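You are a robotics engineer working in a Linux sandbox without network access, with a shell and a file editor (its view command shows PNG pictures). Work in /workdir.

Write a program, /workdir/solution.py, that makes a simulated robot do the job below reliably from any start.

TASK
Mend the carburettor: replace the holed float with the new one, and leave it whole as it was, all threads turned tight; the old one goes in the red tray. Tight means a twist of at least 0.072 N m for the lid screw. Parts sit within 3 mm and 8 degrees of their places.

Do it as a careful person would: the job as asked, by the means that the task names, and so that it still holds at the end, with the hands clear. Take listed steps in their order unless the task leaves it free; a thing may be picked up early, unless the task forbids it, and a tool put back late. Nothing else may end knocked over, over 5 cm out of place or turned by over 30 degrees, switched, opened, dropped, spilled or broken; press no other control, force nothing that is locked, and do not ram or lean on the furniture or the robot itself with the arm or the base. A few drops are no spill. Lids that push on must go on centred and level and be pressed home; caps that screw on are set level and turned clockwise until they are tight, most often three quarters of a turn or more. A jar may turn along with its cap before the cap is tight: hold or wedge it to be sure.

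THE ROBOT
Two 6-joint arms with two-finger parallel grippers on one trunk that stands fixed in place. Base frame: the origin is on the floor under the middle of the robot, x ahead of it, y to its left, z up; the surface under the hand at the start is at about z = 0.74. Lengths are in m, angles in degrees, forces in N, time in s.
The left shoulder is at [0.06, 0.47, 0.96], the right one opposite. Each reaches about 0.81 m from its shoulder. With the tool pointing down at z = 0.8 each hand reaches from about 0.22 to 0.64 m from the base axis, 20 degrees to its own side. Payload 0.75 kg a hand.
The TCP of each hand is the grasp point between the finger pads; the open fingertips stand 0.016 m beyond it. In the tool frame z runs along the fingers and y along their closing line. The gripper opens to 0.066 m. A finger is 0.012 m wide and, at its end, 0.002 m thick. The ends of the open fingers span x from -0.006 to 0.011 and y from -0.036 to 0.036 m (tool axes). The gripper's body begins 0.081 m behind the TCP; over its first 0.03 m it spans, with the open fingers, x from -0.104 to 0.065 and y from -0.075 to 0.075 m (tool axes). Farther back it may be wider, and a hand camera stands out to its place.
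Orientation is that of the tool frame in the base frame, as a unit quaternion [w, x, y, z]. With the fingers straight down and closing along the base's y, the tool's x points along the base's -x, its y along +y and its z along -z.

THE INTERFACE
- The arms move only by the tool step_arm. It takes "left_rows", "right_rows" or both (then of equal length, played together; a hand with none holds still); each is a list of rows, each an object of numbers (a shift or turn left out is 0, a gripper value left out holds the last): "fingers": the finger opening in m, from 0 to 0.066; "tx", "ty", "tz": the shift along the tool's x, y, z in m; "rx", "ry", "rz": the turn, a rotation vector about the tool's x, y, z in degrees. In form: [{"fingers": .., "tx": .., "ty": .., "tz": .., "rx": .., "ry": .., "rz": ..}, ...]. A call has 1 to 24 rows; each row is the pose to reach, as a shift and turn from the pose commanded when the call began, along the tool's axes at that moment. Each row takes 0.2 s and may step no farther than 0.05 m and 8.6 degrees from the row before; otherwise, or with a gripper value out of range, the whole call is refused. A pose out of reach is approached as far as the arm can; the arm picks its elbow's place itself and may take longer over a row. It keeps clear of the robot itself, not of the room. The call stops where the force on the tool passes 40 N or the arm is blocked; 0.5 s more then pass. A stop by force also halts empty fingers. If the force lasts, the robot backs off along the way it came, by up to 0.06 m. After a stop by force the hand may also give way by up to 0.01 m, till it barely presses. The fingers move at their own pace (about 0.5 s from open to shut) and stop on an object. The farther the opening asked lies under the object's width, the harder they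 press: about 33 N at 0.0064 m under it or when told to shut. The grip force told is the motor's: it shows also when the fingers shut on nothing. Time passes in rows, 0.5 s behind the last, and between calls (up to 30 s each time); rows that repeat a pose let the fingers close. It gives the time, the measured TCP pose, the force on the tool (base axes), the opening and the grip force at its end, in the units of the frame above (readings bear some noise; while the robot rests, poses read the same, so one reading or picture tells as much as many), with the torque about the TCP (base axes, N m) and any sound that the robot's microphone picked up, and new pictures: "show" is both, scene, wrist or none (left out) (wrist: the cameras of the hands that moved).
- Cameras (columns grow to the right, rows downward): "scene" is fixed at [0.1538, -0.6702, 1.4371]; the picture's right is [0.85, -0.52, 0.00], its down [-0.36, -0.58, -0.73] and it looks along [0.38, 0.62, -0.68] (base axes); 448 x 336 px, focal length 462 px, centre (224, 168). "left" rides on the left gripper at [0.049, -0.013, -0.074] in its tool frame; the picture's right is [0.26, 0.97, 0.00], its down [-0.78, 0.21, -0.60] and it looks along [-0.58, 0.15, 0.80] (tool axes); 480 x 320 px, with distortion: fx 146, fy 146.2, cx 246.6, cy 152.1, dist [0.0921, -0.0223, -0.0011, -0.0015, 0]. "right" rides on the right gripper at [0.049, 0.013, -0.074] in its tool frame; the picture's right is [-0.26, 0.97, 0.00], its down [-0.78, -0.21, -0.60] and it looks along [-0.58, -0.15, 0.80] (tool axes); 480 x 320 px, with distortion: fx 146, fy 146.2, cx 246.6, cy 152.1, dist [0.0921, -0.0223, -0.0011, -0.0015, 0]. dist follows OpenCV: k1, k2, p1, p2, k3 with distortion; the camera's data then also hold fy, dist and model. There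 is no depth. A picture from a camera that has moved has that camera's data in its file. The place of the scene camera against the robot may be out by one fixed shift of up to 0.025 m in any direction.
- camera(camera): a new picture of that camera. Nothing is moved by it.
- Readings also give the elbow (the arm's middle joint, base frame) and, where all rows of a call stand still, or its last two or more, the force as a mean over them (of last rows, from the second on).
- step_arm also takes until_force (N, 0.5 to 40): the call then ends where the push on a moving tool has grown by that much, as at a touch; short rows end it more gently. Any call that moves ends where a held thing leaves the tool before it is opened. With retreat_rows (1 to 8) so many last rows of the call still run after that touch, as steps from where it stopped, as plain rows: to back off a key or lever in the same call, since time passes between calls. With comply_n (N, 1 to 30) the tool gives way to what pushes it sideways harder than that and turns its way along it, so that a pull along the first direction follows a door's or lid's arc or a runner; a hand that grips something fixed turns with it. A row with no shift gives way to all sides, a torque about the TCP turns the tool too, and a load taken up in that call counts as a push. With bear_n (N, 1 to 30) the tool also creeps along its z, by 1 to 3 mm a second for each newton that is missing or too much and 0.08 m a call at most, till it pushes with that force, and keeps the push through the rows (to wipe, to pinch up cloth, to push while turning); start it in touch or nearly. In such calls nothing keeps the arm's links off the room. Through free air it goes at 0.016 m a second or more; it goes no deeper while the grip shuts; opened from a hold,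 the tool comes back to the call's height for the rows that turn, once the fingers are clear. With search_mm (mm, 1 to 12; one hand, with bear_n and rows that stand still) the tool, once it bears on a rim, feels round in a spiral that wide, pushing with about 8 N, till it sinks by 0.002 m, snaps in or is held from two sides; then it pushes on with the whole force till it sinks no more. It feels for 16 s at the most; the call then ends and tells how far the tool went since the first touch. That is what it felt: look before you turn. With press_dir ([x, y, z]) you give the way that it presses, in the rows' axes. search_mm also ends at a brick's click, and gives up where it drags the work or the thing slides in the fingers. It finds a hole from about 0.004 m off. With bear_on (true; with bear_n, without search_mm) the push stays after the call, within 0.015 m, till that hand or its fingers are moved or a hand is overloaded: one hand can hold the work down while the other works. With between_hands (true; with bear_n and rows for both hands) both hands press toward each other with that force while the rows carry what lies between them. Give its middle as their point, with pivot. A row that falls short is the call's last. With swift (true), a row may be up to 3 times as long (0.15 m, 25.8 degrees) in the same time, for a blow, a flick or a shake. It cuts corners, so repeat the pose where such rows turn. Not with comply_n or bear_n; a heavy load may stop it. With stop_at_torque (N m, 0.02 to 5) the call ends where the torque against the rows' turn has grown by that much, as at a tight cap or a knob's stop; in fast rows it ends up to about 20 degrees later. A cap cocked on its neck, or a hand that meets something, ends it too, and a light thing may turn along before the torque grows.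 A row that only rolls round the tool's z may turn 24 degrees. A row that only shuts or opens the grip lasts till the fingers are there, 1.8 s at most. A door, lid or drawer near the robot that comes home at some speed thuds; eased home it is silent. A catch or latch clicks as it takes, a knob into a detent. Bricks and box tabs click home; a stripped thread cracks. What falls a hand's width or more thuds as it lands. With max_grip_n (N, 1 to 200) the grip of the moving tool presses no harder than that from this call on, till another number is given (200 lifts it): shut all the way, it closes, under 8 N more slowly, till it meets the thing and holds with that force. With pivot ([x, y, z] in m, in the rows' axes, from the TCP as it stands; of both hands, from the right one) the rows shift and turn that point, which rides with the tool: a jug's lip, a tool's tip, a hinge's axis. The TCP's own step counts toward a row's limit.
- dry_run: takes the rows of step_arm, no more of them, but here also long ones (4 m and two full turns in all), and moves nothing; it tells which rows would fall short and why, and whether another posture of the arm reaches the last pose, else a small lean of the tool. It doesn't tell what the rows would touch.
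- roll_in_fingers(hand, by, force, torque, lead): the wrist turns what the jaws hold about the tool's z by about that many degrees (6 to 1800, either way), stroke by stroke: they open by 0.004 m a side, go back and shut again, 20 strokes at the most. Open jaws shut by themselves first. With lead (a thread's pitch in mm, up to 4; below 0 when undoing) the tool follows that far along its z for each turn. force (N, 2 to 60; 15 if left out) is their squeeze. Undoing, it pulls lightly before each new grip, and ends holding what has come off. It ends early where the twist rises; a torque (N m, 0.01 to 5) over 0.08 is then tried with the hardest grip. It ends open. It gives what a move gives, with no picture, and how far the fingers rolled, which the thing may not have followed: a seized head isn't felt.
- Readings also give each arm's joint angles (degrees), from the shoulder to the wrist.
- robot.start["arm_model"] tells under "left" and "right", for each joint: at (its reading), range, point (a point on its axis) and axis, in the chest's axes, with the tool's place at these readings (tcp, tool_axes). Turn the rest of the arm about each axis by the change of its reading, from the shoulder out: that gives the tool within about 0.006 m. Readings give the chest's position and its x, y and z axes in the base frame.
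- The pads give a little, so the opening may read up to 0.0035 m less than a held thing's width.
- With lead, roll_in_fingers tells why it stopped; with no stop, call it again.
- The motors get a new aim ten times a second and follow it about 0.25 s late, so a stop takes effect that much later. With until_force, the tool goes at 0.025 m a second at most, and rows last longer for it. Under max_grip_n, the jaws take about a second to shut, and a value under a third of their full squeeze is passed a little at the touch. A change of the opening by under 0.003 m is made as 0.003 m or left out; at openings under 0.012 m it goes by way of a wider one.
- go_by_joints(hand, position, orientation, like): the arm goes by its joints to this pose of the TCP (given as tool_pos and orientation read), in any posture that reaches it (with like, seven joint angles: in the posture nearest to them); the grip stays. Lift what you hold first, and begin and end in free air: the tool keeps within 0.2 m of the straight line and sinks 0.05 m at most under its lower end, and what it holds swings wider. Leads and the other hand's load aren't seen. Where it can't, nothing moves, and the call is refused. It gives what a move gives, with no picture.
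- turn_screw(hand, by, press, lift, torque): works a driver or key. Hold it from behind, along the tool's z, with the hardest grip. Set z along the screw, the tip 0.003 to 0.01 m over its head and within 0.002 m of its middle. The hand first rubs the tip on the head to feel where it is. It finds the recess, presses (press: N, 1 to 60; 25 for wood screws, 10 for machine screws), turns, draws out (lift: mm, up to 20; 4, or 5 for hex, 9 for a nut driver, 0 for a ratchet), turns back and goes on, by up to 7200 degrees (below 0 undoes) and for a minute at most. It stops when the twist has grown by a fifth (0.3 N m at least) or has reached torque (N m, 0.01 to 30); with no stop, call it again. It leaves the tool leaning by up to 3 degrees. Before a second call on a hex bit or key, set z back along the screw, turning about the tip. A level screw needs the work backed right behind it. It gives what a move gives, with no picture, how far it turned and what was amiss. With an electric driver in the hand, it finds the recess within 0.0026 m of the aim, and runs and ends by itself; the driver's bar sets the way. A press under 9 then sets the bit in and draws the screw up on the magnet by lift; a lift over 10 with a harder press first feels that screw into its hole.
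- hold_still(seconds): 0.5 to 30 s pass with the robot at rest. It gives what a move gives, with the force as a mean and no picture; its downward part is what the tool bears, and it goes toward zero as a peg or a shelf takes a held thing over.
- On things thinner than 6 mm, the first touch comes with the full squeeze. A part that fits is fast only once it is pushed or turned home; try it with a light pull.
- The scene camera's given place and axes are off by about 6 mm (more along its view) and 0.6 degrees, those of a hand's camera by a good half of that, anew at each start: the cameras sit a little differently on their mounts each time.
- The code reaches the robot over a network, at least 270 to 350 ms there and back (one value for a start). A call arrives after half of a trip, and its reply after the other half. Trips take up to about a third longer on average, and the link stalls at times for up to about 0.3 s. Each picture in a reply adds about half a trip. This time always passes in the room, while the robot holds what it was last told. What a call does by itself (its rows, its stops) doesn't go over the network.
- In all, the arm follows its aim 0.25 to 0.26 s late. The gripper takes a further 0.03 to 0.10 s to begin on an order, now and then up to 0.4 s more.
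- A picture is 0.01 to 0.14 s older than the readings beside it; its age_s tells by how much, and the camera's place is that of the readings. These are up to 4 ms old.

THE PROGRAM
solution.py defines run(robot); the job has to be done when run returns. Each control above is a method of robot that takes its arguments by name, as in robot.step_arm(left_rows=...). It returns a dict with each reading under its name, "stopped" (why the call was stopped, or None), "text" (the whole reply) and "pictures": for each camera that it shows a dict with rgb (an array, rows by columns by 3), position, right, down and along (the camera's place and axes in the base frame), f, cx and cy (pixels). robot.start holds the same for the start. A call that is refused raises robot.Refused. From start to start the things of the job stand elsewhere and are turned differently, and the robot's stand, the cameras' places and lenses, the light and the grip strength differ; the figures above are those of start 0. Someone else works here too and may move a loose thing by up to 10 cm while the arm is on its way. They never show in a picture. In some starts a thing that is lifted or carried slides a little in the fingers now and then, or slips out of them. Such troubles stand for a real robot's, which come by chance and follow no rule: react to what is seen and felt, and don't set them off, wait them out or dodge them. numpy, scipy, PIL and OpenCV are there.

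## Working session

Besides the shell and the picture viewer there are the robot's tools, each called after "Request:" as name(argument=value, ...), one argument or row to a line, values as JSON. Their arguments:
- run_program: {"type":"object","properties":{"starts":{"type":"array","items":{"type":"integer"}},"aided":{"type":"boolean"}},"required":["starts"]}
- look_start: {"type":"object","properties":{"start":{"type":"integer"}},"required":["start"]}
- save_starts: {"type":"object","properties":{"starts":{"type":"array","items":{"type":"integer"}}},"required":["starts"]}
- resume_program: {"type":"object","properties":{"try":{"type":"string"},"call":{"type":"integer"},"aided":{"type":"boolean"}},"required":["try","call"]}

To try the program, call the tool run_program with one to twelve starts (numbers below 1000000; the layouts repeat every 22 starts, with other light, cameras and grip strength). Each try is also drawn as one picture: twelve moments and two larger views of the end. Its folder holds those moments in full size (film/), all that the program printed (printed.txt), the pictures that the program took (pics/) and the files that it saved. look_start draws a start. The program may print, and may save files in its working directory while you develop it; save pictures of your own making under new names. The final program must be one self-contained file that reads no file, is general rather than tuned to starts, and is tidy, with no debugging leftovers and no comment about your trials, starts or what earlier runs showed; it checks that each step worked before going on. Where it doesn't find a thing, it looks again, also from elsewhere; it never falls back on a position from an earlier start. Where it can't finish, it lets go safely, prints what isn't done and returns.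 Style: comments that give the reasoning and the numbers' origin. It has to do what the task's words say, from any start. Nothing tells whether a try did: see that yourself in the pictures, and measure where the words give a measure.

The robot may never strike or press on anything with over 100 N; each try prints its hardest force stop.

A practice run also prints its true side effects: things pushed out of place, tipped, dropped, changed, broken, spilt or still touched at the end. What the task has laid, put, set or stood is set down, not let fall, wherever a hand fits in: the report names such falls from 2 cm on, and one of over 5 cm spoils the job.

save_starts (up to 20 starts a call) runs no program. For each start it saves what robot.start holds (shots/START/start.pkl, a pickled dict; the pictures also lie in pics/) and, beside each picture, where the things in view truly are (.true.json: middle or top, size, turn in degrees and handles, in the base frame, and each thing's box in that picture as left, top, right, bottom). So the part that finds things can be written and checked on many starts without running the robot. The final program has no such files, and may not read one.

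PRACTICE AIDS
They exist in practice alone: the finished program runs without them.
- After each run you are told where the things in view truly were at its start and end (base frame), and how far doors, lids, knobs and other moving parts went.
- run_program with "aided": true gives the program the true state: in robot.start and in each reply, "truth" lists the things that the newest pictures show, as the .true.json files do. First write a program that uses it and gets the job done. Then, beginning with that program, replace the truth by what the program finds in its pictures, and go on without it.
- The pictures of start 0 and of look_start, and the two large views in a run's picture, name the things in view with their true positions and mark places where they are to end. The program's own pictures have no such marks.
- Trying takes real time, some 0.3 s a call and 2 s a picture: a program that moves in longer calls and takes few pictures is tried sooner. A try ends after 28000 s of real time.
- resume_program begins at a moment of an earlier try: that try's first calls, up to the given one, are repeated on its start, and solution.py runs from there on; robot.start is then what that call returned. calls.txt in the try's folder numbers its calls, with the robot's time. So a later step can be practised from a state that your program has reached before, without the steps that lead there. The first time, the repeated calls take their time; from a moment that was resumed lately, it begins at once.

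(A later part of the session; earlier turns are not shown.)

```bash
cd /workdir && cat src/e_things.py
```

```text
# --------------------------------------------------------------------- things

class Thing:
    """A loose thing: its shape, how it is gripped, and where it is."""

    def __init__(self, name, solids, grip_height=0.0, pad=(0, 0, 0), width=0.0, opening=0.0, foot=0.0):
        self.name, self.solids = name, solids
        self.grip_height = grip_height * MM  # this point of its axis goes to ...
        self.pad = np.array(pad) * MM        # ... this point between the fingertips
        self.width, self.opening = width * MM, opening * MM
        self.foot = foot * MM                # how far it reaches below its frame
        points = np.vstack([solid.points for solid in solids])
        self.size = np.ptp(points, axis=0)
        self.radius = np.linalg.norm(points[:, :2], axis=1).max()
        self.pose = None   # where it stands, if that is known
        self.hold = None   # its pose in the tool, while a hand has it
        self.yaw = 0.0     # as last seen, to tell its two alike ends apart
        self.seated = False  # in its place on the carburettor

    def grip_point(self, T):
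        return apply(T, (0, 0, self.grip_height))


class Screw(Thing):
    PITCH = 0.7 * MM   # an M4 thread
    TRAVEL = 3.5 * MM  # how far the head rises until the thread lets go

    def __init__(self, side):
        # The fingertips, which are centred at x = 3 mm, come down to 1.7 mm above the head's under face.
        super().__init__("left screw" if side > 0 else "right screw", SCREW, 3.7, (3, 0, 14), 7.7, 14, SHANK)
        self.side = side
        self.lift = 0.0    # of its head over the lid
        self.owed = None   # slow strokes that it still needs to be tight
        self.arm = None    # the one that turns it
        self.in_block = False


class Bench:
    """What is known of the bench and the things on it, and how the hand cameras find it out."""

    CELL = 5 * MM
    # Points to look at, round the carburettor, when searching.
    VIEWS = MM * np.array([(0, 0), (20, 130), (30, -150), (-130, 0), (110, 120), (110, -90),
                           (-120, 160), (-100, -200), (40, 240), (60, -260)])

    def __init__(self):
        self.lid = Thing("lid", LID, 17, (2, 0, 11), 22.5, 40, SPIGOT)
        self.old_float = Thing("holed float", DULL_FLOAT, 40, (2, 0, 9), 10.2, 25)
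        self.new_float = Thing("new float", FLOAT, 40, (2, 0, 9), 10.2, 30)
        self.block = Thing("screw block", BLOCK)
        self.tray = Thing("red tray", TRAY)
        self.screws = [Screw(-1), Screw(1)]
        self.things = [self.lid, self.old_float, self.new_float, self.block, self.tray, *self.screws]
        self.lid.pose, self.old_float.pose = SEAT, shift(z=CHAMBER_FLOOR * MM)
        for thing in (self.lid, self.old_float, *self.screws):
            thing.seated = True
        xs, ys = np.arange(-0.3, 0.2, self.CELL), np.arange(-0.35, 0.35, self.CELL)
        self.cells = np.stack(np.meshgrid(xs, ys, [0.0], indexing="ij"), -1)[:, :, 0]
        self.bare = np.zeros(self.cells.shape[:2], bool)

    # -- where things are

    def lid_hole(self, screw):
        return SEAT @ shift(y=screw.side * SCREW_Y * MM, z=LID_TOP * MM)

    def block_hole(self, screw):
        return self.block.pose @ shift(x=screw.side * BLOCK_HOLE * MM, z=BLOCK_TOP * MM)

    def place_of(self, arm, thing):
        if thing is arm.held:
            return arm.tool() @ thing.hold
        if thing in self.screws and thing.seated:
            return self.lid_hole(thing) @ shift(z=thing.lift)
        if thing in self.screws and thing.in_block and self.block.pose is not None:
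            return self.block_hole(thing) @ shift(z=BLOCK_LIFT * MM)
        return thing.pose

    def solids(self, arm, *without):
        """The known things in the frame of an arm's camera."""
        to_camera = inverse(arm.camera())
        places = [(thing, self.place_of(arm, thing)) for thing in self.things if thing not in without]
        return [(solid, to_camera @ T) for thing, T in places if T is not None for solid in thing.solids]

    def surroundings(self, arm, *without):
        """All that may hide something or stand behind it."""
        to_camera = inverse(arm.camera())
        return self.solids(arm, *without) + [(solid, to_camera) for solid in BODY] + arm.fingers()

    # -- looking

    def locate(self, arm, picture, reaches):
        """Learn the arm's true pose from the carburettor, which is bolted down."""
        if self.lid.seated:
            return arm.locate(picture, BODY + moved(LID, self.lid.pose), self.solids(arm, self.lid), reaches)
        return arm.locate(picture, BODY, self.solids(arm), reaches)

    def look(self, arm):
        picture = arm.look()
        picture.located = any(self.locate(arm, picture, reaches).used for reaches in ((4, 3, 2), (9, 6, 4, 3, 2)))
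        picture.names = colour_names(picture, arm.camera())
        if arm.tool()[2, 3] > 0.13:
            self.map_bare(arm, picture)
        return picture

    def find_carburettor(self, arm):
        """Put the work frame on the blue patch that has the carburettor's outline.

        The engine's base and the leaflet's drawings are blue too, but fail the outline.
        """
        picture, camera = arm.look(), arm.camera()
        names = colour_names(picture, camera)
        best, most, origins = None, 40, [arm.origin]
        for plate, length, width in patches(picture, camera, names == "blue", 0.005, gap=9):
            if 0.07 < length < 0.2 and width > 0.04:
                origins.append(arm.origin + (plate[:3, 3] - BODY[0].points.mean(0)) * (1, 1, 0))
        for origin in origins:
            trial = copy.copy(arm)
            trial.origin = origin
            fit = self.locate(trial, picture, (12, 8, 5, 3, 2))
            if fit.used and fit.matched > most:
                best, most = trial, fit.matched
        if best:
            arm.origin, arm.error, arm.doubt = best.origin, best.error, best.doubt
        return best is not None

    def fit_thing(self, arm, picture, thing, guess, spread, reaches):
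        """The pose of a thing near a guess and how much outline bears it out; None if it isn't there."""
        riders = [screw for screw in self.screws if screw.in_block] if thing is self.block else []
        others, to_camera = self.surroundings(arm, thing, *riders), inverse(arm.camera())
        fit = fit_model(picture, thing.solids, lambda v: to_camera @ guess @ small_move(v), spread, others, reaches)
        T = guess @ small_move(fit.values)
        scene = [(solid, to_camera @ T) for solid in thing.solids] + others
        if fit.matched >= 12 and fit.share >= 0.6 and colour_share(picture, picture.names, scene,
                                                                    len(thing.solids)) >= 0.55:
            return T, fit.matched
        return None

    def spot(self, arm, picture, thing):
        """Find a thing that stands on the bench: where it was last, or else anywhere in the picture."""
        def standing(T, yaw):
            return shift(T[0, 3], T[1, 3], thing.foot + np.clip(T[2, 3] - thing.foot, -2 * MM, 2 * MM)) @ turn("z", yaw)

        # The arm's idea of the bench's height is good to 2 mm, of its level to a third of a degree.
        spread = [0.005, 0.005, 0.15, 8 * MM, 8 * MM, 2 * MM]
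        found = []
        if thing.pose is not None:
            found.append(self.fit_thing(arm, picture, thing, standing(thing.pose, thing.yaw), spread, (6, 4, 3, 2)))
        if not any(found):
            long_way = 90 * (thing.size[1] > thing.size[0] + MM)
            mask = picture.names == thing.solids[0].colour
            for patch, length, width in patches(picture, arm.camera(), mask, thing.size[2] / 2):
                sizes = np.array([length, width]) / np.sort(thing.size[:2])[::-1]
                if 0.6 < sizes.min() and sizes.max() < 2.2 and np.linalg.norm(patch[:2, 3]) < 0.36:
                    yaw = thing.yaw + wrap(yaw_of(patch) - long_way - thing.yaw, 180)
                    found.append(self.fit_thing(arm, picture, thing, standing(patch @ shift(z=thing.foot), yaw), spread, (8, 5, 3, 2)))
        if any(found):
            thing.pose = max(filter(None, found), key=lambda result: result[1])[0]
            thing.yaw = yaw_of(thing.pose)
        return any(found)

    def search(self, arm, thing):
        """Look round the bench for a thing, beginning where it was last; returns whether it was found."""
        last = [] if thing.pose is None else [thing.pose[:2, 3]]
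        for point in last + list(self.VIEWS):
            arm.travel(arm.view_of(point, 0.2), fingers=None if arm.held else 0.02)
            if self.spot(arm, self.look(arm), thing):
                return True
        thing.pose = None
        return False

    def fit_hold(self, arm, picture):
        """Measure how the held thing sits in the fingers. The pads leave it free to slide and to tip between them."""
        thing = arm.held
        about = shift(*thing.pad)
        # Tipping and sliding along the line of sight look much alike, so it counts
        # as upright as it was picked up unless that leaves the outline unexplained.
        stages = [(0.015, (3, 2, 2)), (0.3, (8, 5, 3, 2, 2))]
        others, needed = self.surroundings(arm, thing), 15
        if thing is self.lid:
            stages, needed = [(tipping, (6,) + reaches) for tipping, reaches in stages], 30

        def hold(v):
            return about @ small_move(v) @ inverse(about) @ thing.hold

        for tipping, reaches in stages:
            spread = [0.003, tipping, 0.12 if thing is self.lid else 0.01, 2 * MM, 0.3 * MM, 1.2 * MM]
            fit = fit_model(picture, thing.solids, lambda v: inverse(arm.mount) @ hold(v), spread, others, reaches, 2.0)
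            if fit.matched >= needed and fit.share >= 0.6:
                thing.hold = hold(fit.values)
                return True
        return False

    def spot_lid(self, arm):
        """Measure how the lid lies on the chamber, to about a degree; returns whether it lies flat."""
        picture, lid, fits = arm.look(), self.lid, []
        lid.seated, last = False, lid.pose
        for yaw in (0, -12, 12, -24, 24, -36, 36):
            trial, lid.pose = copy.copy(arm), SEAT @ turn("z", yaw)
            if self.locate(trial, picture, (6, 4, 3, 2)).used:
                seen = inverse(trial.camera()) @ lid.pose
                fit = fit_model(picture, LID, lambda v: seen @ small_move(v), [0.05, 0.05, 0.15, 1.5 * MM, 1.5 * MM, 2 * MM],
                                self.surroundings(trial, lid), (7, 4, 3, 2, 2))
                fits.append((fit.share * (fit.matched >= 25), turn("z", yaw) @ small_move(fit.values), trial))
                if fits[-1][0] > 0.9:
                    break
        share, off, trial = max(fits, key=lambda fit: fit[0], default=(0, None, None))
        lid.seated, lid.pose = True, last
        if share < 0.6:
            return False
        arm.error, arm.doubt = trial.error, trial.doubt
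        flat = tilt_of(off) < 3 and np.linalg.norm(off[:3, 3]) < 2 * MM
        lid.pose = SEAT @ (turn("z", yaw_of(off)) if flat else off)
        self.fits = [(round(f[0], 2), round(yaw_of(f[1]), 1)) for f in fits], tilt_of(off), off[:3, 3] * 1000
        return flat

    def head_lift(self, arm, picture, hole):
        """How far a screw's head stands over the mouth of a hole, to about 0.5 mm; None if there is no head."""
        poses = [hole @ shift(x=x, z=z) for x in MM * np.arange(-1.5, 1.6, 0.3) for z in MM * np.arange(-3, 9, 0.2)]
        T = match_screw(picture, arm.camera(), poses, 0.0)
        return None if T is None else T[2, 3] - hole[2, 3]

    def spot_screw(self, arm, picture, screw):
        """Find a parked screw within 6 mm of where it should stand; returns whether it is there."""
        for reach in (6 * MM, 1 * MM):
            steps = np.linspace(-reach, reach, 15)
            T = match_screw(picture, arm.camera(), [shift(x, y) @ screw.pose for x in steps for y in steps],
                            MM * (BLOCK_LIFT if screw.in_block else SHANK))
            if T is None:
                return False
            screw.pose = T
        return True

    def fit_screw_hold(self, arm, picture):
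        """Measure where along the pads the held screw sits. It is too small for its tipping to show."""
        screw = arm.held
        holds = [shift(x=x) @ screw.hold for x in MM * np.arange(-4, 4.1, 0.2)]
        hold = match_screw(picture, arm.mount, holds, SHANK * MM)
        screw.hold = screw.hold if hold is None else hold

    # -- free room

    def map_bare(self, arm, picture):
        """Note which cells of the bench show nothing but bench."""
        points = apply(inverse(arm.camera()), self.cells.reshape(-1, 3))
        pixels = picture.project(points)
        seen = np.flatnonzero(picture.shows(pixels) & (points[:, 2] > 0.1) & (np.linalg.norm(points, axis=1) < 0.45))
        solids = self.surroundings(arm)
        for margin in ((5, 5), (5, -5), (-5, 5), (-5, -5), (0, 0)):  # known things' edges blur into the bench
            seen = seen[first_hits(picture.rays(pixels[seen] + margin), solids)[0] < 0]
        # The screwdriver's shaft mirrors the bench's colour, but shows as a thin line.
        light = picture.rgb.mean(2).astype(np.uint8)
        line = np.abs(np.log((cv2.GaussianBlur(light, (3, 3), 0) + 10.0) / (cv2.medianBlur(light, 15) + 10.0))) > 0.2
        plain = cv2.erode(((picture.names == "bench") & ~line).astype(np.uint8), np.ones((3, 3), np.uint8))
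        columns, rows = pixels[seen].round().astype(int).T
        self.bare.flat[seen] = plain[rows, columns]

    def room(self, moving):
        """For each cell, the distance to the nearest thing other than `moving`, or to what hasn't been seen."""
        room = cv2.distanceTransform(np.pad(self.bare, 1).astype(np.uint8), cv2.DIST_L2, 5)[1:-1, 1:-1] * self.CELL
        for thing in self.things:
            if thing is not moving and thing.pose is not None:
                beyond = np.abs(apply(inverse(thing.pose), self.cells)[..., :2]) - thing.size[:2] / 2
                room = np.minimum(room, np.linalg.norm(np.maximum(beyond, 0), axis=-1))
        return room

    def free_spot(self, thing, arms):
        """A free place for a thing, as easy as may be for the given arms to reach."""
        room, needed = self.room(thing), max(thing.radius, 0.025) + 0.01
        # The hand needs more room beside the carburettor, which is taller than the fingers are long.
        near = np.linalg.norm(self.cells - BODY[0].points.mean(0), axis=-1)
        cost = 0.3 * near + 3 * np.maximum(0.14 - near, 0) - np.minimum(room, needed + 0.025)
        cost += sum(3 * np.maximum(arm.distance(self.cells) - UPRIGHT_REACH + 0.02, 0) for arm in arms)
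        cost[(room < needed) | (self.cells[..., 0] > 0.04)] = np.inf  # the leaflet stands behind
        if np.isinf(cost.min()):
            return None
        return shift(*self.cells.reshape(-1, 3)[np.argmin(cost)]) @ shift(z=thing.foot)
```

```bash
cd /workdir && cat src/c_models.py && cat tools/mk.py && cat exp/harness.py
```

```text
# -------------------------------------------------------------------- models
# Sizes in mm, measured by fitting these shapes to close pictures from many sides.
# The work frame has its origin on the bench under the middle of the float
# chamber, x toward the brass cap, y along the lid's two screws and z up.

RIM = 64.0         # top of the chamber's flange, where the lid lies
LID_TOP = 5.0      # above the rim: the face under the screw heads
BOSS_TOP = 25.0    # above the rim: the boss that the lid is lifted by
SCREW_Y = 31.0     # the screws stand this far to either side
SPIGOT = 4.0       # how far the lid reaches into the chamber


def diamond(radius, ear, low, high):
    return np.vstack([drum(radius, low, high)] + [drum(ear, low, high, 0, y, 16) for y in (-SCREW_Y, SCREW_Y)])


def pipe(*stations):
    """Part of the air passage, along y, from (radius, y) stations."""
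    return np.vstack([ring(r, y, 52, 46, 16)[:, [0, 2, 1]] for r, y in stations])


BODY = [
    Solid(box((-36, 81), (-51.9, 61.2), (0, 4.7)), "blue"),
    *[Solid(drum(5.9, 4.7, 8.8, x, y, 12), "grey") for x in (-25.5, 15.6) for y in (-41.5, 51)],
    Solid(box((32.8, 71.8), (42.5, 51.4), (4.7, 64)), "blue"),
    Solid(drum(15, 4.7, 26), "blue", outline=False),
    Solid(drum(23.2, 25.4, 53), "grey"),
    Solid(diamond(23.5, 6.7, 53, RIM), "grey"),
    Solid(drum(14.8, 80.1, 86.8, 52.1, -0.3), "brass"),
    Solid(drum(2.8, 86, 99, 52, 0, 8), "brass", outline=False),
    Solid(drum(12.5, 45, 81, 52, 0, 16), "grey", outline=False),
    Solid(pipe((15.5, 42), (15.5, -25))),
    Solid(pipe((15.5, -22), (21, -44))),
    Solid(box((15, 45), (-9, 9), (30, 52))),
]

# The lid's frame lies in its under face.
LID = [
    Solid(diamond(23.5, 7, 0, LID_TOP), "grey"),
    Solid(drum(11.5, LID_TOP, BOSS_TOP), "grey"),
    Solid(drum(3.5, BOSS_TOP, 36, sides=16), "brass", outline=False),
]
SEAT = shift(z=RIM * MM)


# A screw's frame lies in the under face of its head.
SHANK = 10.0
SHANK_RADIUS = 2.0
HEAD_RADIUS = 4.1
SCREW = [Solid(np.vstack([drum(HEAD_RADIUS, 0, 2.8, sides=24), ring(3, 4.9, sides=24)]), "brass"),
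         Solid(drum(SHANK_RADIUS, -SHANK, 0, sides=16), "brass")]

# The frames of these lie in their under faces.
FLOAT = [Solid(np.vstack([ring(15.5, 0), drum(17, 1.5, 24.5), ring(15.5, 26)]), "brass"),
         Solid(drum(5.2, 26, 47), "brass")]
DULL_FLOAT = [Solid(s.points / MM) for s in FLOAT]
CHAMBER_FLOOR = 30.0
TRAY = [Solid(np.vstack([box((-55, 55), (-41, 41), (0, 22)), box((-51, 51), (-45, 45), (0, 22))]), "red")]
TRAY_FLOOR = 4.0
BLOCK_TOP = 12.0
BLOCK = [Solid(np.vstack([box((-35, 35), (-13.5, 13.5), (0, BLOCK_TOP)),
                          box((-32.5, 32.5), (-16, 16), (0, BLOCK_TOP))]), "wood")]
BLOCK_HOLE = 18.0  # its two holes lie this far from its middle
BLOCK_LIFT = 2.2   # a screw's head stands this far over it


def match_screw(picture, camera, poses, length):
    """The one of many nearby poses at which a screw best covers the brass in a picture; None if none does.

    A screw is some 12 pixels wide and full of highlights, so its patch says more than its edges do.
    The head shows as a disc, and the `length` of shank that is in sight as a bar with round ends.
    """
    seen = inverse(camera) @ np.array(poses)
    heads, tips = (picture.project(seen[:, :3, 3] + seen[:, :3, 2] * z) for z in (1.7 * MM, -length))
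    steps = np.arange(-18, 18.01, 0.6)
    window = heads.mean(0) + np.stack(np.meshgrid(steps, steps), -1)
    # Dark brass shows best in its hue; highlights are pale in hue, but still far more green than blue.
    hue = -picture.sample(window, chroma(cv2.GaussianBlur(picture.rgb, (0, 0), 0.6)))[..., 1]
    yellow = hue + picture.sample(window) @ (0, 1, -1) / 60
    ground, peak = np.percentile(yellow, (75, 99))  # a screw fills about a tenth of the window
    brass = 5 * (yellow - ground) / max(peak - ground, 0.6) - 2
    scale = picture.focal[0] * MM / seen[:, 2, 3].mean()
    offsets, bars = window.reshape(-1, 2) - heads[:, None], (tips - heads)[:, None]
    shares = np.clip((offsets * bars).sum(2) / np.maximum((bars ** 2).sum(2), 1e-6), 0, 1)
    inside = np.maximum(HEAD_RADIUS * scale - np.linalg.norm(offsets, axis=2),
                        SHANK_RADIUS * scale - np.linalg.norm(offsets - shares[..., None] * bars, axis=2))
    scores = np.clip(inside + 0.5, 0, 1) @ np.clip(brass, -1, 1).ravel()
    return poses[np.argmax(scores)] if scores.max() > 0 else None


def moved(solids, T):
    return [Solid(apply(T, s.points) / MM, s.colour, s.outline) for s in solids]


# A finger in the tool's frame, with its pad in the plane y = 0.
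FINGERTIPS = MM * np.array([3, 0, 14])  # the middle of their last 4 mm
FINGER_EDGES = MM * np.array([
    [(9.1, 3.2, 13.1), (14.1, 13.0, -11.0)],    # along its back
    [(6.5, 0.2, 16.0), (0.9, 0.1, 15.8)],       # across its tip
    [(-1.9, 0.2, 13.8), (-16.0, 4.1, -26.0)],   # along its pad, far from the camera
])
FINGER_HULLS = [
    np.vstack([box((-2, 9.5), (-1, 3), (17,)), box((-16, 17), (2, 18), (-20,))]),
    np.vstack([box((-16, 17), (2, 18), (-20,)), box((-24, 26), (5, 45), (-42,)), box((25,), (4, 45), (-25,))]),
    box((-30, 26), (4, 45), (-42, -80)),
]
FINGERS = {side: [Solid(hull * (1, side, 1)) for hull in FINGER_HULLS] for side in (-1, 1)}


def finger_outline(picture, mount, opening):
    """Points along the fingers' straight edges (tool frame), with their outward normals in the picture."""
    points, normals = [], []
    to_camera = inverse(mount)
    for side in (-1, 1):
        for (a, b), count, outward in zip(FINGER_EDGES, (14, 4, 20), (-side, side, side)):
            line = (np.linspace(a, b, count) + (0, opening / 2, 0)) * (1, side, 1)
            along = unit(np.gradient(picture.project(apply(to_camera, line)), axis=0))
            points.append(line)
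            normals.append(along[:, ::-1] * (-1, 1) * outward)
    return np.vstack(points), np.vstack(normals)


def fit_mount(nominal, shots):
    """Find the camera's true place on the hand from (picture, opening) shots of the fingers, the widest first.

    Returns the mount and the share of the fingers' outline that was matched.
    """
    def mount_of(values):
        return shift(*values[3:]) @ nominal @ small_move(np.r_[values[:3], 0, 0, 0])

    def difference(a, b):
        """The fingers are grey and may be as bright as the bench, so hue counts more than brightness."""
        step = a - b
        return np.linalg.norm(step - 0.7 * step.mean(-1, keepdims=True), axis=-1)

    # A mount is off by up to about 10 mm, too far to match edges at once: try a grid first.
    steps = np.arange(-12, 12.1, 1.5) * MM
    grid = np.stack(np.meshgrid(steps, steps, steps), -1).reshape(-1, 3)
    score = -(grid ** 2).sum(1) / (12 * MM) ** 2
    for picture, opening in shots:
        points, normals = finger_outline(picture, nominal, opening)
        pixels = picture.project(apply(inverse(nominal), points[None] - grid[:, None]))
        inner, outer = (picture.sample(pixels + k * normals) for k in (-2, 2))
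        # Beside a finger lies the same background as in the widest shot; beside one of its facets it doesn't.
        changed = difference(outer, shots[0][0].sample(pixels + 2 * normals))
        score += (np.minimum(difference(inner, outer), 15) - np.minimum(changed, 15)).sum(1) / 15
    values = np.r_[0, 0, 0, grid[np.argmax(score)]]

    prior = np.diag(1 / np.array([np.radians(0.3)] * 3 + [4 * MM] * 3) ** 2)
    for reach in (3, 2, 1.5, 1.5):
        matches = []
        for picture, opening in shots:
            points, normals = finger_outline(picture, mount_of(values), opening)
            pixels = picture.project(apply(inverse(mount_of(values)), points))
            offsets = np.arange(-reach - 1.5, reach + 1.51, 0.5)
            colours = picture.profiles(pixels, normals, offsets)
            rise = difference(colours[:, 4:], colours[:, :-4])
            index = np.argmax(rise[:, 1:-1], 1) + 1
            edges = pixels + normals * (offsets[index + 2] + peak_offsets(rise, index, 0.5))[:, None]
            found = picture.shows(pixels) & (rise.max(1) > 6)
            matches.append((picture, points[found], edges[found], normals[found]))

        def misses(v):
            to_camera = inverse(mount_of(v))
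            return np.concatenate([((picture.project(apply(to_camera, points)) - edges) * normals).sum(1)
                                   for picture, points, edges, normals in matches])

        values, _, _ = robust_steps(misses, values, prior, max(reach / 6, 0.3))
    return mount_of(values), (np.abs(misses(values)) < 0.7).sum() / (len(shots) * len(points))
import sys,glob,base64
s=''.join(open(f).read() for f in sorted(glob.glob('/workdir/src/*.py')))
a=sys.argv[1:]
if a!=['final']:
    s+=open('/workdir/exp/harness.py').read()
    for x in a:
        if x.endswith('.st'): s+=f"CP={base64.b64encode(open(x,'rb').read())!r}\n"
        elif '=' in x: s+=x+'\n'
        else: s+=open(f'/workdir/exp/{x}.py').read()
open('/workdir/solution.py','w').write(s); compile(s,'s','exec')


# ======================= development harness (not part of the final program)
import pickle, io, base64, zlib, functools, traceback
np.set_printoptions(precision=1, suppress=True, linewidth=220)
class H: truth=[]; n=0; time=0; origin=None; pics=0; job=None; depth=0
class Counted:
    def __init__(s,robot): s.__dict__['r']=robot
    def __getattr__(s,k):
        v=getattr(s.r,k)
        if k in('start','Refused'): return v
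        def f(**a):
            H.n+=1; r=v(**a); H.time=r.get('time',H.time); H.reply=r
            if r.get('truth') and k=='camera': H.truth=r['truth']
            if k!='camera' and (r.get('sound') or (r.get('stopped') and 'until_force' not in a)): say('!!',r.get('sound'),r.get('stopped'))
            return r
        return f
_print=print
def say(*a):
    with open('log.txt','a') as f: _print(f'{H.n:4d} {H.time:6.0f} '+' '*H.depth,*a,file=f)
    if a[0] in('DONE','FAILED','!!'): _print(H.n,*a)
def print(*a): say('PRINT',*a); _print(H.n,*a)
def mm(T): return (T[:3,3]*1000).round(1)
def show(T): return f"{mm(T)} yaw {yaw_of(T@DOWN):.0f} lean {tilt_of(T@DOWN):.1f}"
TN={'lid':'float chamber lid','holed float':'holed float','new float':'new float','screw block':'screw block','red tray':'red tray','left screw':'lid screw','right screw':'lid screw'}
MID={'lid':17,'holed float':26,'new float':26,'screw block':6,'red tray':11,'left screw':-2.7,'right screw':-2.7}
def vs(thing,T):
    if T is None: return 'None'
    c=apply(T,(0,0,MID[thing.name]*MM))*1000
    s=f'{thing.name} est {c} y{yaw_of(T):.0f} t{tilt_of(T):.0f}'
    ts=[t for t in H.truth if t['name']==TN[thing.name] and 'centre' in t]
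    if ts and H.origin is not None:
        t=min(ts,key=lambda t:np.linalg.norm((np.array(t['centre'])-H.origin)*1000-c))
        s+=f" ERR {c-(np.array(t['centre'])-H.origin)*1000} true y{t['yaw']:.0f} t{t['tilt']}"
    return s
def after(cls,name,f):
    g=getattr(cls,name)
    @functools.wraps(g)
    def w(*a,**k):
        r=g(*a,**k); f(r,*a,**k); return r
    setattr(cls,name,w)
def traced(cls,name):
    g=getattr(cls,name)
    @functools.wraps(g)
    def w(s,*a,**k):
        say('>',name,*[getattr(x,'name',getattr(x,'hand',x if isinstance(x,(int,float)) else '')) for x in a]); H.depth+=1
        try: return g(s,*a,**k)
        finally: H.depth-=1
    setattr(cls,name,w)
_look=Arm.look
def look(arm):
    p=_look(arm); p.before=arm.tool(); p.n=H.n
    cv2.imwrite(f'p{H.n:04d}.png',p.rgb[:,:,::-1].astype(np.uint8))
    if H.origin is None:
        for t in H.truth:
            if t['name']=='float chamber lid' and 'centre' in t: H.origin=np.r_[t['centre'][:2],.74]
    return p
Arm.look=look
def dumps(obj):
    class P(pickle.Pickler):
        def persistent_id(s,o):
            if isinstance(o,Counted): return 'robot'
            if isinstance(o,type) and globals().get(o.__name__) is o: return o.__name__
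    b=io.BytesIO(); P(b).dump(obj); return zlib.compress(b.getvalue())
def loads(b,robot=None):
    class U(pickle.Unpickler):
        def persistent_load(s,i): return robot if i=='robot' else globals()[i]
    r=U(io.BytesIO(zlib.decompress(b))).load()
    if isinstance(r[0],Job):
        for a in r[0].arms:
            if 'lead' in a.__dict__: l=a.__dict__.pop('lead'); a.droop=np.zeros(6); a.command=a.aim(a.joints,l)
    return r
def on_locate(f,b,arm,p,reaches): p.fit=f
after(Bench,'locate',on_locate)
def on_look(p,b,arm):
    say('look',arm.hand[0],show(arm.tool()),f'{p.fit.matched}/{p.fit.seen}',p.located,'corr',(arm.tool()-p.before)[:3,3]*1000,round(angle_of(inverse(p.before)@arm.tool()),1))
    open(f'p{H.n:04d}.st','wb').write(dumps((b,arm,{k:v for k,v in p.__dict__.items() if k not in('rgb','names','fit')},H.truth,H.origin)))
after(Bench,'look',on_look)
after(Bench,'find_carburettor',lambda r,b,arm:say('carb',r,arm.hand,(arm.origin-arm.error[6:9])*1000,arm.error[:6]))
after(Bench,'spot',lambda r,b,arm,p,t:say('spot',r,vs(t,t.pose) if r else t.name))
after(Bench,'fit_hold',lambda r,b,arm,p:say('hold',r,apply(arm.held.hold,(0,0,arm.held.grip_height))*1000,vs(arm.held,arm.tool()@arm.held.hold)))
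after(Bench,'fit_screw_hold',lambda r,b,arm,p:say('hold',apply(arm.held.hold,(0,0,.0017))*1000,vs(arm.held,arm.tool()@arm.held.hold)))
after(Bench,'spot_screw',lambda r,b,arm,p,s:say('screw',r,apply(inverse(arm.tool())@s.pose,(0,0,.0017))*1000,vs(s,s.pose)))
def on_lift(r,b,arm,p,h):
    s=b.screws[int(h[1,3]>0)]; say('lift',None if r is None else round(r*1000,1),'expected',round(s.lift*1000,1),vs(s,h@shift(z=r or 0)))
after(Bench,'head_lift',on_lift)
after(Bench,'spot_lid',lambda r,b,arm:say('lid check',r,round(yaw_of(b.lid.pose),1),vs(b.lid,b.lid.pose)[-14:],getattr(b,'fits','')))
after(Job,'straddle',lambda r,j,arm,s,h:say('straddle',r,(apply(arm.tool(),s.pad)-h[:3,3])*1000))
def on_sw(r,j,arm,s,deg,f,pace=20.):
    off=(apply(arm.tool(),s.pad)-j.bench.lid_hole(s)[:3,3])*1000; t=tilt_of(arm.tool()@DOWN)
    H.sw.append(np.r_[f>0,np.linalg.norm(off[:2]),off[2],t,r])
    if VERB or not r and f: say('sw',r,round(deg),off,round(t,1),arm.opening)
H.sw=[]
after(Job,'swivel',on_sw)
def sw_stats():
    a=np.array(H.sw); H.sw=[]
    for o in (1,0):
        b=a[a[:,0]==o] if len(a) else []
        if len(b): say('   sw','open' if o else 'shut',len(b),'ok',int(b[:,4].sum()),'xy',np.percentile(b[:,1],[50,90]),'z',np.percentile(b[:,2],[0,50,90,100]),'tilt',np.percentile(b[:,3],[50,100]))
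VERB=0
def on_wind(r,j,arm,s,sense,n,pace=20):
    if H.origin is not None and (pace<20 or n==8):
        arm.robot.camera(camera=arm.hand); say('  wound',round(arm.grip,1),vs(s,j.bench.lid_hole(s)))
after(Job,'wind',on_wind)
after(Bench,'free_spot',lambda r,b,t,a:say('free',None if r is None else mm(r)))
after(Job,'lower',lambda r,j,arm,T:say('lowered',round(r*1000,1)))
after(Job,'grip',lambda r,j,arm,t,T:say('grip',arm.opening,arm.grip,show(arm.tool()),apply(t.hold,(0,0,t.grip_height))*1000))
after(Job,'draw_out',lambda r,j,arm,s:say('draw',r,arm.opening,show(arm.tool())))
_fm=fit_mount
def fit_mount(n,s):
    r=_fm(n,s); say('mount',(r[0]-n)[:3,3]*1000,round(r[1],2)); return r
for n in 'use park calibrate pick set_down set_aside put_in_tray fit_in move_aside plant fetch wind release free_hand'.split():
    if n!='use': traced(Job,n)
traced(Bench,'search')
_move=Arm.move
def move(arm,T,fingers=None,pace=.025,touching=False):
    r=_move(arm,T,fingers,pace,touching)
    if pace<=.003: say('down to z',round(arm.tip(T)[2]*1000,1),'off',(arm.tip(arm.tool())-arm.tip(T))*1000,'fz',arm.force[2],'elbow',round(arm.joints[2]))
    return r
Arm.move=move
CP=None; STOP=99
_run=run
def run(robot):
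    robot=Counted(robot)
    if CP: job,k0,H.n,H.origin=loads(base64.b64decode(CP),robot)
    else: job,k0=Job(robot),0
    H.job=job
    try:
        for k,step in enumerate(job.steps()):
            if k<k0: continue
            if k>=STOP: return
            open(f'cp{k:02d}_{H.n}.st','wb').write(dumps((job,k,H.n,H.origin)))
            say('=====',k,step[0]); job.persist(*step[1:]); sw_stats()
        say('DONE')
    except (Failure,robot.Refused) as e:
        say('FAILED',repr(e)); say(traceback.format_exc()[-1500:])
    job.free_hand(); job.park(job.arm)
_drive=Arm.drive
def drive(arm,path,leads,fingers=None,**k):
    touching=False
    j,l,b,T=arm.joints,arm.lead(),arm.read,arm.tool()
    r=_drive(arm,path,leads,fingers,**k)
    g=arm.joints
    with open('drives.pkl','ab') as f: pickle.dump(dict(n=H.n,hand=arm.hand,j=j,lead=l,path=np.array(path),leads=np.array([l if x is None else x for x in leads]),droop=arm.droop,cmd=arm.command,read=arm.read,gone=(arm.joints if g is None else g)-j,touch=touching,stop=r['stopped'],held=arm.held and arm.held.name,T0=T,T1=arm.tool(),f=r[arm.hand+'_ft_force'],k=k),f)
    return r
Arm.drive=drive
```

```bash
cd /workdir && python tools/mk.py
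```

```text
(no output)
```

Request:
run_program(
  starts=[3,2,41,5,8,32,29,36],
  aided=true,
)

```text
start 3: the program ran to its end; ended at 1096 s after 491 calls; force stops 0; side effects: none; picture: runs/068_start3/film.png
truly, at the start (base frame, m): new float middle [0.51, 0.106, 0.766], turned 136.0 degrees; float chamber lid middle [0.433, -0.04, 0.821], turned -90.0 degrees; lid screw middle [0.433, -0.009, 0.806], turned -90.0 degrees; lid screw middle [0.433, -0.071, 0.806], turned -90.0 degrees; red tray top [0.378, 0.084, 0.744], turned -126.0 degrees; cross screwdriver middle [0.326, -0.198, 0.755], turned 76.0 degrees; screw block middle [0.455, -0.192, 0.746], turned -90.0 degrees; red tray middle [0.378, 0.084, 0.751], turned 54.0 degrees; finned head middle [0.348, -0.4, 0.755], turned -90.0 degrees; new barrel middle [0.506, -0.415, 0.778], turned -90.0 degrees; carburettor leaflet middle [0.684, -0.105, 0.873], turned -89.0 degrees; brass washer middle [0.328, -0.51, 0.757], turned -90.0 degrees; head nut middle [0.276, -0.51, 0.754], turned -90.0 degrees
truly, at the end (base frame, m): new float middle [0.434, -0.041, 0.795], turned 113.0 degrees; float chamber lid middle [0.433, -0.04, 0.821], turned -91.0 degrees; lid screw middle [0.439, -0.016, 0.813], turned -15.0 degrees; holed float middle [0.383, 0.099, 0.77], turned -76.0 degrees; red tray top [0.378, 0.084, 0.744], turned -126.0 degrees; finned head middle [0.348, -0.4, 0.755], turned -90.0 degrees; head nut middle [0.276, -0.51, 0.754], turned -90.0 degrees; brass washer middle [0.328, -0.51, 0.757], turned -90.0 degrees; head nut middle [0.276, -0.557, 0.754], turned -90.0 degrees; cross screwdriver middle [0.326, -0.198, 0.755], turned 76.0 degrees; brass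 washer middle [0.328, -0.557, 0.757], turned -90.0 degrees; new piston middle [0.433, -0.525, 0.762], turned -90.0 degrees; head nut middle [0.276, -0.604, 0.754], turned -90.0 degrees; brass washer middle [0.328, -0.604, 0.757], turned -90.0 degrees; new barrel middle [0.506, -0.415, 0.778], turned -90.0 degrees; small parts board middle [0.303, -0.635, 0.751], turned -90.0 degrees
255 Trying again: the new float was not where it had been.
487 FAILED Failure('the left screw cannot be seen in the lid')

start 2: the program ran to its end; ended at 664 s after 271 calls; force stops 0; side effects: none; picture: runs/068_start2/film.png
truly, at the start (base frame, m): new float middle [0.559, 0.199, 0.766], turned 70.0 degrees; float chamber lid middle [0.483, 0.06, 0.821], turned -90.0 degrees; red tray top [0.344, 0.134, 0.744], turned 107.0 degrees; cross screwdriver middle [0.376, -0.065, 0.755], turned 58.0 degrees; red tray middle [0.344, 0.134, 0.751], turned -73.0 degrees; finned head middle [0.398, -0.3, 0.755], turned -90.0 degrees
truly, at the end (base frame, m): new float middle [0.559, 0.199, 0.766], turned 70.0 degrees; float chamber lid middle [0.486, -0.055, 0.754], turned -54.0 degrees; lid screw middle [0.358, 0.02, 0.748], turned -145.0 degrees; holed float middle [0.482, 0.06, 0.795], turned -87.0 degrees; red tray top [0.344, 0.134, 0.744], turned 107.0 degrees; head nut middle [0.326, -0.41, 0.754], turned -90.0 degrees; head nut middle [0.326, -0.457, 0.754], turned -90.0 degrees; brass washer middle [0.378, -0.41, 0.757], turned -90.0 degrees; head nut middle [0.326, -0.504, 0.754], turned -90.0 degrees; brass washer middle [0.378, -0.457, 0.757], turned -90.0 degrees; finned head middle [0.398, -0.3, 0.755], turned -90.0 degrees; brass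 washer middle [0.378, -0.504, 0.757], turned -90.0 degrees; head nut middle [0.326, -0.551, 0.754], turned -90.0 degrees; small parts board middle [0.353, -0.535, 0.751], turned -90.0 degrees; new piston middle [0.483, -0.425, 0.762], turned -90.0 degrees; piston pin middle [0.326, -0.62, 0.756], turned 23.0 degrees
224 !! None stopped in row 5 (left hand): the held thing left the tool; the commanded pose is now the measured one
224 Trying again: the lid slipped out of the fingers.
268 FAILED Failure('the lid is nowhere to be seen')

start 41: the program ran to its end; ended at 692 s after 289 calls; force stops 0; side effects: none; picture: runs/068_start41/film.png
truly, at the start (base frame, m): new float middle [0.476, 0.184, 0.766], turned -13.0 degrees; float chamber lid middle [0.433, 0.01, 0.821], turned -90.0 degrees; red tray top [0.36, 0.15, 0.744], turned 68.0 degrees; cross screwdriver middle [0.343, -0.144, 0.755], turned 34.0 degrees; screw block middle [0.492, -0.153, 0.746], turned -118.0 degrees; finned head middle [0.348, -0.35, 0.755], turned -90.0 degrees; red tray middle [0.36, 0.15, 0.751], turned -112.0 degrees; new barrel middle [0.506, -0.365, 0.778], turned -90.0 degrees; carburettor leaflet middle [0.717, -0.07, 0.873], turned -78.0 degrees; brass washer middle [0.328, -0.46, 0.757], turned -90.0 degrees; head nut middle [0.276, -0.46, 0.754], turned -90.0 degrees
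truly, at the end (base frame, m): new float middle [0.476, 0.184, 0.766], turned -13.0 degrees; float chamber lid middle [0.433, 0.01, 0.821], turned -75.0 degrees; lid screw middle [0.32, -0.018, 0.748], turned -142.0 degrees; lid screw middle [0.483, -0.167, 0.752], turned 163.0 degrees; head nut middle [0.276, -0.46, 0.754], turned -90.0 degrees; brass washer middle [0.328, -0.46, 0.757], turned -90.0 degrees; finned head middle [0.348, -0.35, 0.755], turned -90.0 degrees; head nut middle [0.276, -0.507, 0.754], turned -90.0 degrees; brass washer middle [0.328, -0.507, 0.757], turned -90.0 degrees; head nut middle [0.276, -0.554, 0.754], turned -90.0 degrees; brass washer middle [0.328, -0.554, 0.757], turned -90.0 degrees; new piston middle [0.433, -0.475, 0.762], turned -90.0 degrees; head nut middle [0.276, -0.601, 0.754], turned -90.0 degrees; small parts board middle [0.303, -0.585, 0.751], turned -90.0 degrees; brass washer middle [0.328, -0.601, 0.757], turned -90.0 degrees; new barrel middle [0.506, -0.365, 0.778], turned -90.0 degrees
241 !! None stopped in row 13 (left hand): the held thing left the tool; the commanded pose is now the measured one
241 Trying again: the lid slipped out of the fingers.
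286 FAILED Failure('the lid is nowhere to be seen')

start 5: the program ran to its end; ended at 1292 s after 544 calls; force stops 0; side effects: none; picture: runs/068_start5/film.png
truly, at the start (base frame, m): new float middle [0.546, -0.057, 0.766], turned -163.0 degrees; float chamber lid middle [0.533, -0.19, 0.821], turned -90.0 degrees; red tray top [0.409, -0.036, 0.744], turned 84.0 degrees; red tray middle [0.409, -0.036, 0.751], turned -96.0 degrees; cross screwdriver middle [0.428, -0.334, 0.755], turned 59.0 degrees; screw block middle [0.572, -0.327, 0.746], turned -108.0 degrees
truly, at the end (base frame, m): new float middle [0.534, -0.189, 0.795], turned -172.0 degrees; float chamber lid middle [0.533, -0.19, 0.821], turned -91.0 degrees; holed float middle [0.411, -0.032, 0.77], turned -69.0 degrees; red tray top [0.409, -0.036, 0.744], turned 84.0 degrees; cross screwdriver middle [0.428, -0.334, 0.755], turned 59.0 degrees; head nut middle [0.376, -0.66, 0.754], turned -90.0 degrees; screw block middle [0.572, -0.329, 0.746], turned -108.0 degrees; head nut middle [0.376, -0.707, 0.754], turned -90.0 degrees
540 DONE

start 8: the program ran to its end; ended at 852 s after 390 calls; force stops 0; side effects: cb screw0 is still touched; picture: runs/068_start8/film.png
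truly, at the start (base frame, m): new float middle [0.493, 0.046, 0.766], turned 97.0 degrees; float chamber lid middle [0.483, -0.09, 0.821], turned -90.0 degrees; red tray top [0.359, 0.021, 0.744], turned -118.0 degrees; red tray middle [0.359, 0.021, 0.751], turned 62.0 degrees; cross screwdriver middle [0.339, -0.184, 0.755], turned 60.0 degrees; screw block middle [0.492, -0.29, 0.746], turned -101.0 degrees; finned head middle [0.398, -0.45, 0.755], turned -90.0 degrees
truly, at the end (base frame, m): new float middle [0.484, -0.089, 0.795], turned 88.0 degrees; float chamber lid middle [0.483, -0.09, 0.821], turned -95.0 degrees; lid screw middle [0.245, -0.379, 0.977], turned -25.0 degrees; holed float middle [0.361, 0.027, 0.77], turned -74.0 degrees; red tray top [0.359, 0.021, 0.744], turned -118.0 degrees; finned head middle [0.398, -0.45, 0.755], turned -90.0 degrees; head nut middle [0.326, -0.56, 0.754], turned -90.0 degrees; cross screwdriver middle [0.339, -0.184, 0.755], turned 60.0 degrees; brass washer middle [0.378, -0.56, 0.757], turned -90.0 degrees; head nut middle [0.326, -0.607, 0.754], turned -90.0 degrees; brass washer middle [0.378, -0.607, 0.757], turned -90.0 degrees; screw block middle [0.492, -0.29, 0.746], turned -103.0 degrees; head nut middle [0.326, -0.654, 0.754], turned -90.0 degrees; brass washer middle [0.378, -0.654, 0.757], turned -90.0 degrees; new barrel middle [0.556, -0.465, 0.778], turned -90.0 degrees; head nut middle [0.326, -0.701, 0.754], turned -90.0 degrees
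388 FAILED Failure('the left screw will not go into its hole')

start 32: the program ran to its end; ended at 1046 s after 492 calls; force stops 0; side effects: cb screw0 is still touched; picture: runs/068_start32/film.png
truly, at the start (base frame, m): new float middle [0.54, 0.077, 0.766], turned 150.0 degrees; float chamber lid middle [0.483, -0.09, 0.821], turned -90.0 degrees; red tray top [0.371, 0.002, 0.744], turned 77.0 degrees; red tray middle [0.371, 0.002, 0.751], turned -103.0 degrees; cross screwdriver middle [0.423, -0.265, 0.755], turned 71.0 degrees; finned head middle [0.398, -0.45, 0.755], turned -90.0 degrees; screw block middle [0.572, -0.255, 0.746], turned -97.0 degrees; new barrel middle [0.556, -0.465, 0.778], turned -90.0 degrees; brass washer middle [0.378, -0.56, 0.757], turned -90.0 degrees; head nut middle [0.326, -0.56, 0.754], turned -90.0 degrees
truly, at the end (base frame, m): new float middle [0.484, -0.089, 0.795], turned 108.0 degrees; float chamber lid middle [0.483, -0.09, 0.821], turned -102.0 degrees; lid screw middle [0.252, -0.383, 0.974], turned -26.0 degrees; lid screw middle [0.576, -0.27, 0.751], turned 135.0 degrees; holed float middle [0.373, 0.004, 0.77], turned -76.0 degrees; red tray top [0.371, 0.002, 0.744], turned 77.0 degrees; finned head middle [0.398, -0.45, 0.755], turned -90.0 degrees; head nut middle [0.326, -0.56, 0.754], turned -90.0 degrees; cross screwdriver middle [0.423, -0.265, 0.755], turned 71.0 degrees; brass washer middle [0.378, -0.56, 0.757], turned -90.0 degrees; head nut middle [0.326, -0.607, 0.754], turned -90.0 degrees; brass washer middle [0.378, -0.607, 0.757], turned -90.0 degrees; head nut middle [0.326, -0.654, 0.754], turned -90.0 degrees; brass washer middle [0.378, -0.654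, 0.757], turned -90.0 degrees; new barrel middle [0.556, -0.465, 0.778], turned -90.0 degrees; head nut middle [0.326, -0.701, 0.754], turned -90.0 degrees
490 FAILED Failure('the left screw will not go into its hole')

start 29: the program ran to its end; ended at 1371 s after 571 calls; force stops 0; side effects: none; picture: runs/068_start29/film.png
truly, at the start (base frame, m): new float middle [0.617, 0.058, 0.766], turned 25.0 degrees; float chamber lid middle [0.483, -0.09, 0.821], turned -90.0 degrees; red tray top [0.366, 0.056, 0.744], turned 88.0 degrees; red tray middle [0.366, 0.056, 0.751], turned -92.0 degrees; cross screwdriver middle [0.374, -0.161, 0.755], turned 82.0 degrees; screw block middle [0.526, -0.196, 0.746], turned -84.0 degrees; finned head middle [0.398, -0.45, 0.755], turned -90.0 degrees; new barrel middle [0.556, -0.465, 0.778], turned -90.0 degrees; brass washer middle [0.378, -0.56, 0.757], turned -90.0 degrees; head nut middle [0.326, -0.56, 0.754], turned -90.0 degrees
truly, at the end (base frame, m): new float middle [0.484, -0.089, 0.795], turned -25.0 degrees; float chamber lid middle [0.483, -0.09, 0.821], turned -91.0 degrees; holed float middle [0.369, 0.057, 0.77], turned -72.0 degrees; red tray top [0.366, 0.056, 0.744], turned 88.0 degrees; finned head middle [0.398, -0.45, 0.755], turned -90.0 degrees; head nut middle [0.326, -0.56, 0.754], turned -90.0 degrees; head nut middle [0.326, -0.607, 0.754], turned -90.0 degrees; cross screwdriver middle [0.374, -0.161, 0.755], turned 82.0 degrees; head nut middle [0.326, -0.654, 0.754], turned -90.0 degrees; new piston middle [0.483, -0.575, 0.762], turned -90.0 degrees; brass washer middle [0.378, -0.654, 0.757], turned -90.0 degrees; new barrel middle [0.556, -0.465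, 0.778], turned -90.0 degrees; head nut middle [0.326, -0.701, 0.754], turned -90.0 degrees; small parts board middle [0.353, -0.685, 0.751], turned -90.0 degrees; brass washer middle [0.378, -0.701, 0.757], turned -90.0 degrees; screw block middle [0.526, -0.195, 0.746], turned -84.0 degrees
567 DONE

start 36: the program ran to its end; ended at 1326 s after 543 calls; force stops 0; side effects: none; picture: runs/068_start36/film.png
truly, at the start (base frame, m): new float middle [0.429, 0.113, 0.766], turned -40.0 degrees; float chamber lid middle [0.433, -0.09, 0.821], turned -90.0 degrees; lid screw middle [0.433, -0.121, 0.806], turned -90.0 degrees; red tray top [0.296, 0.039, 0.744], turned 89.0 degrees; red tray middle [0.296, 0.039, 0.751], turned -91.0 degrees; cross screwdriver middle [0.343, -0.249, 0.755], turned 83.0 degrees; carburettor leaflet middle [0.644, -0.131, 0.873], turned -94.0 degrees; screw block middle [0.445, -0.28, 0.746], turned -72.0 degrees; finned head middle [0.348, -0.45, 0.755], turned -90.0 degrees
truly, at the end (base frame, m): new float middle [0.433, -0.089, 0.795], turned -88.0 degrees; float chamber lid middle [0.433, -0.09, 0.821], turned -91.0 degrees; holed float middle [0.298, 0.041, 0.77], turned -70.0 degrees; red tray top [0.296, 0.039, 0.744], turned 89.0 degrees; finned head middle [0.348, -0.45, 0.755], turned -90.0 degrees; cross screwdriver middle [0.343, -0.249, 0.755], turned 83.0 degrees; head nut middle [0.276, -0.56, 0.754], turned -90.0 degrees; brass washer middle [0.328, -0.56, 0.757], turned -90.0 degrees; screw block middle [0.445, -0.281, 0.746], turned -74.0 degrees; head nut middle [0.276, -0.607, 0.754], turned -90.0 degrees; brass washer middle [0.328, -0.607, 0.757], turned -90.0 degrees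; new barrel middle [0.506, -0.465, 0.778], turned -90.0 degrees; new piston middle [0.433, -0.575, 0.762], turned -90.0 degrees; head nut middle [0.276, -0.654, 0.754], turned -90.0 degrees; brass washer middle [0.328, -0.654, 0.757], turned -90.0 degrees; small parts board middle [0.303, -0.685, 0.751], turned -90.0 degrees
539 DONE
```

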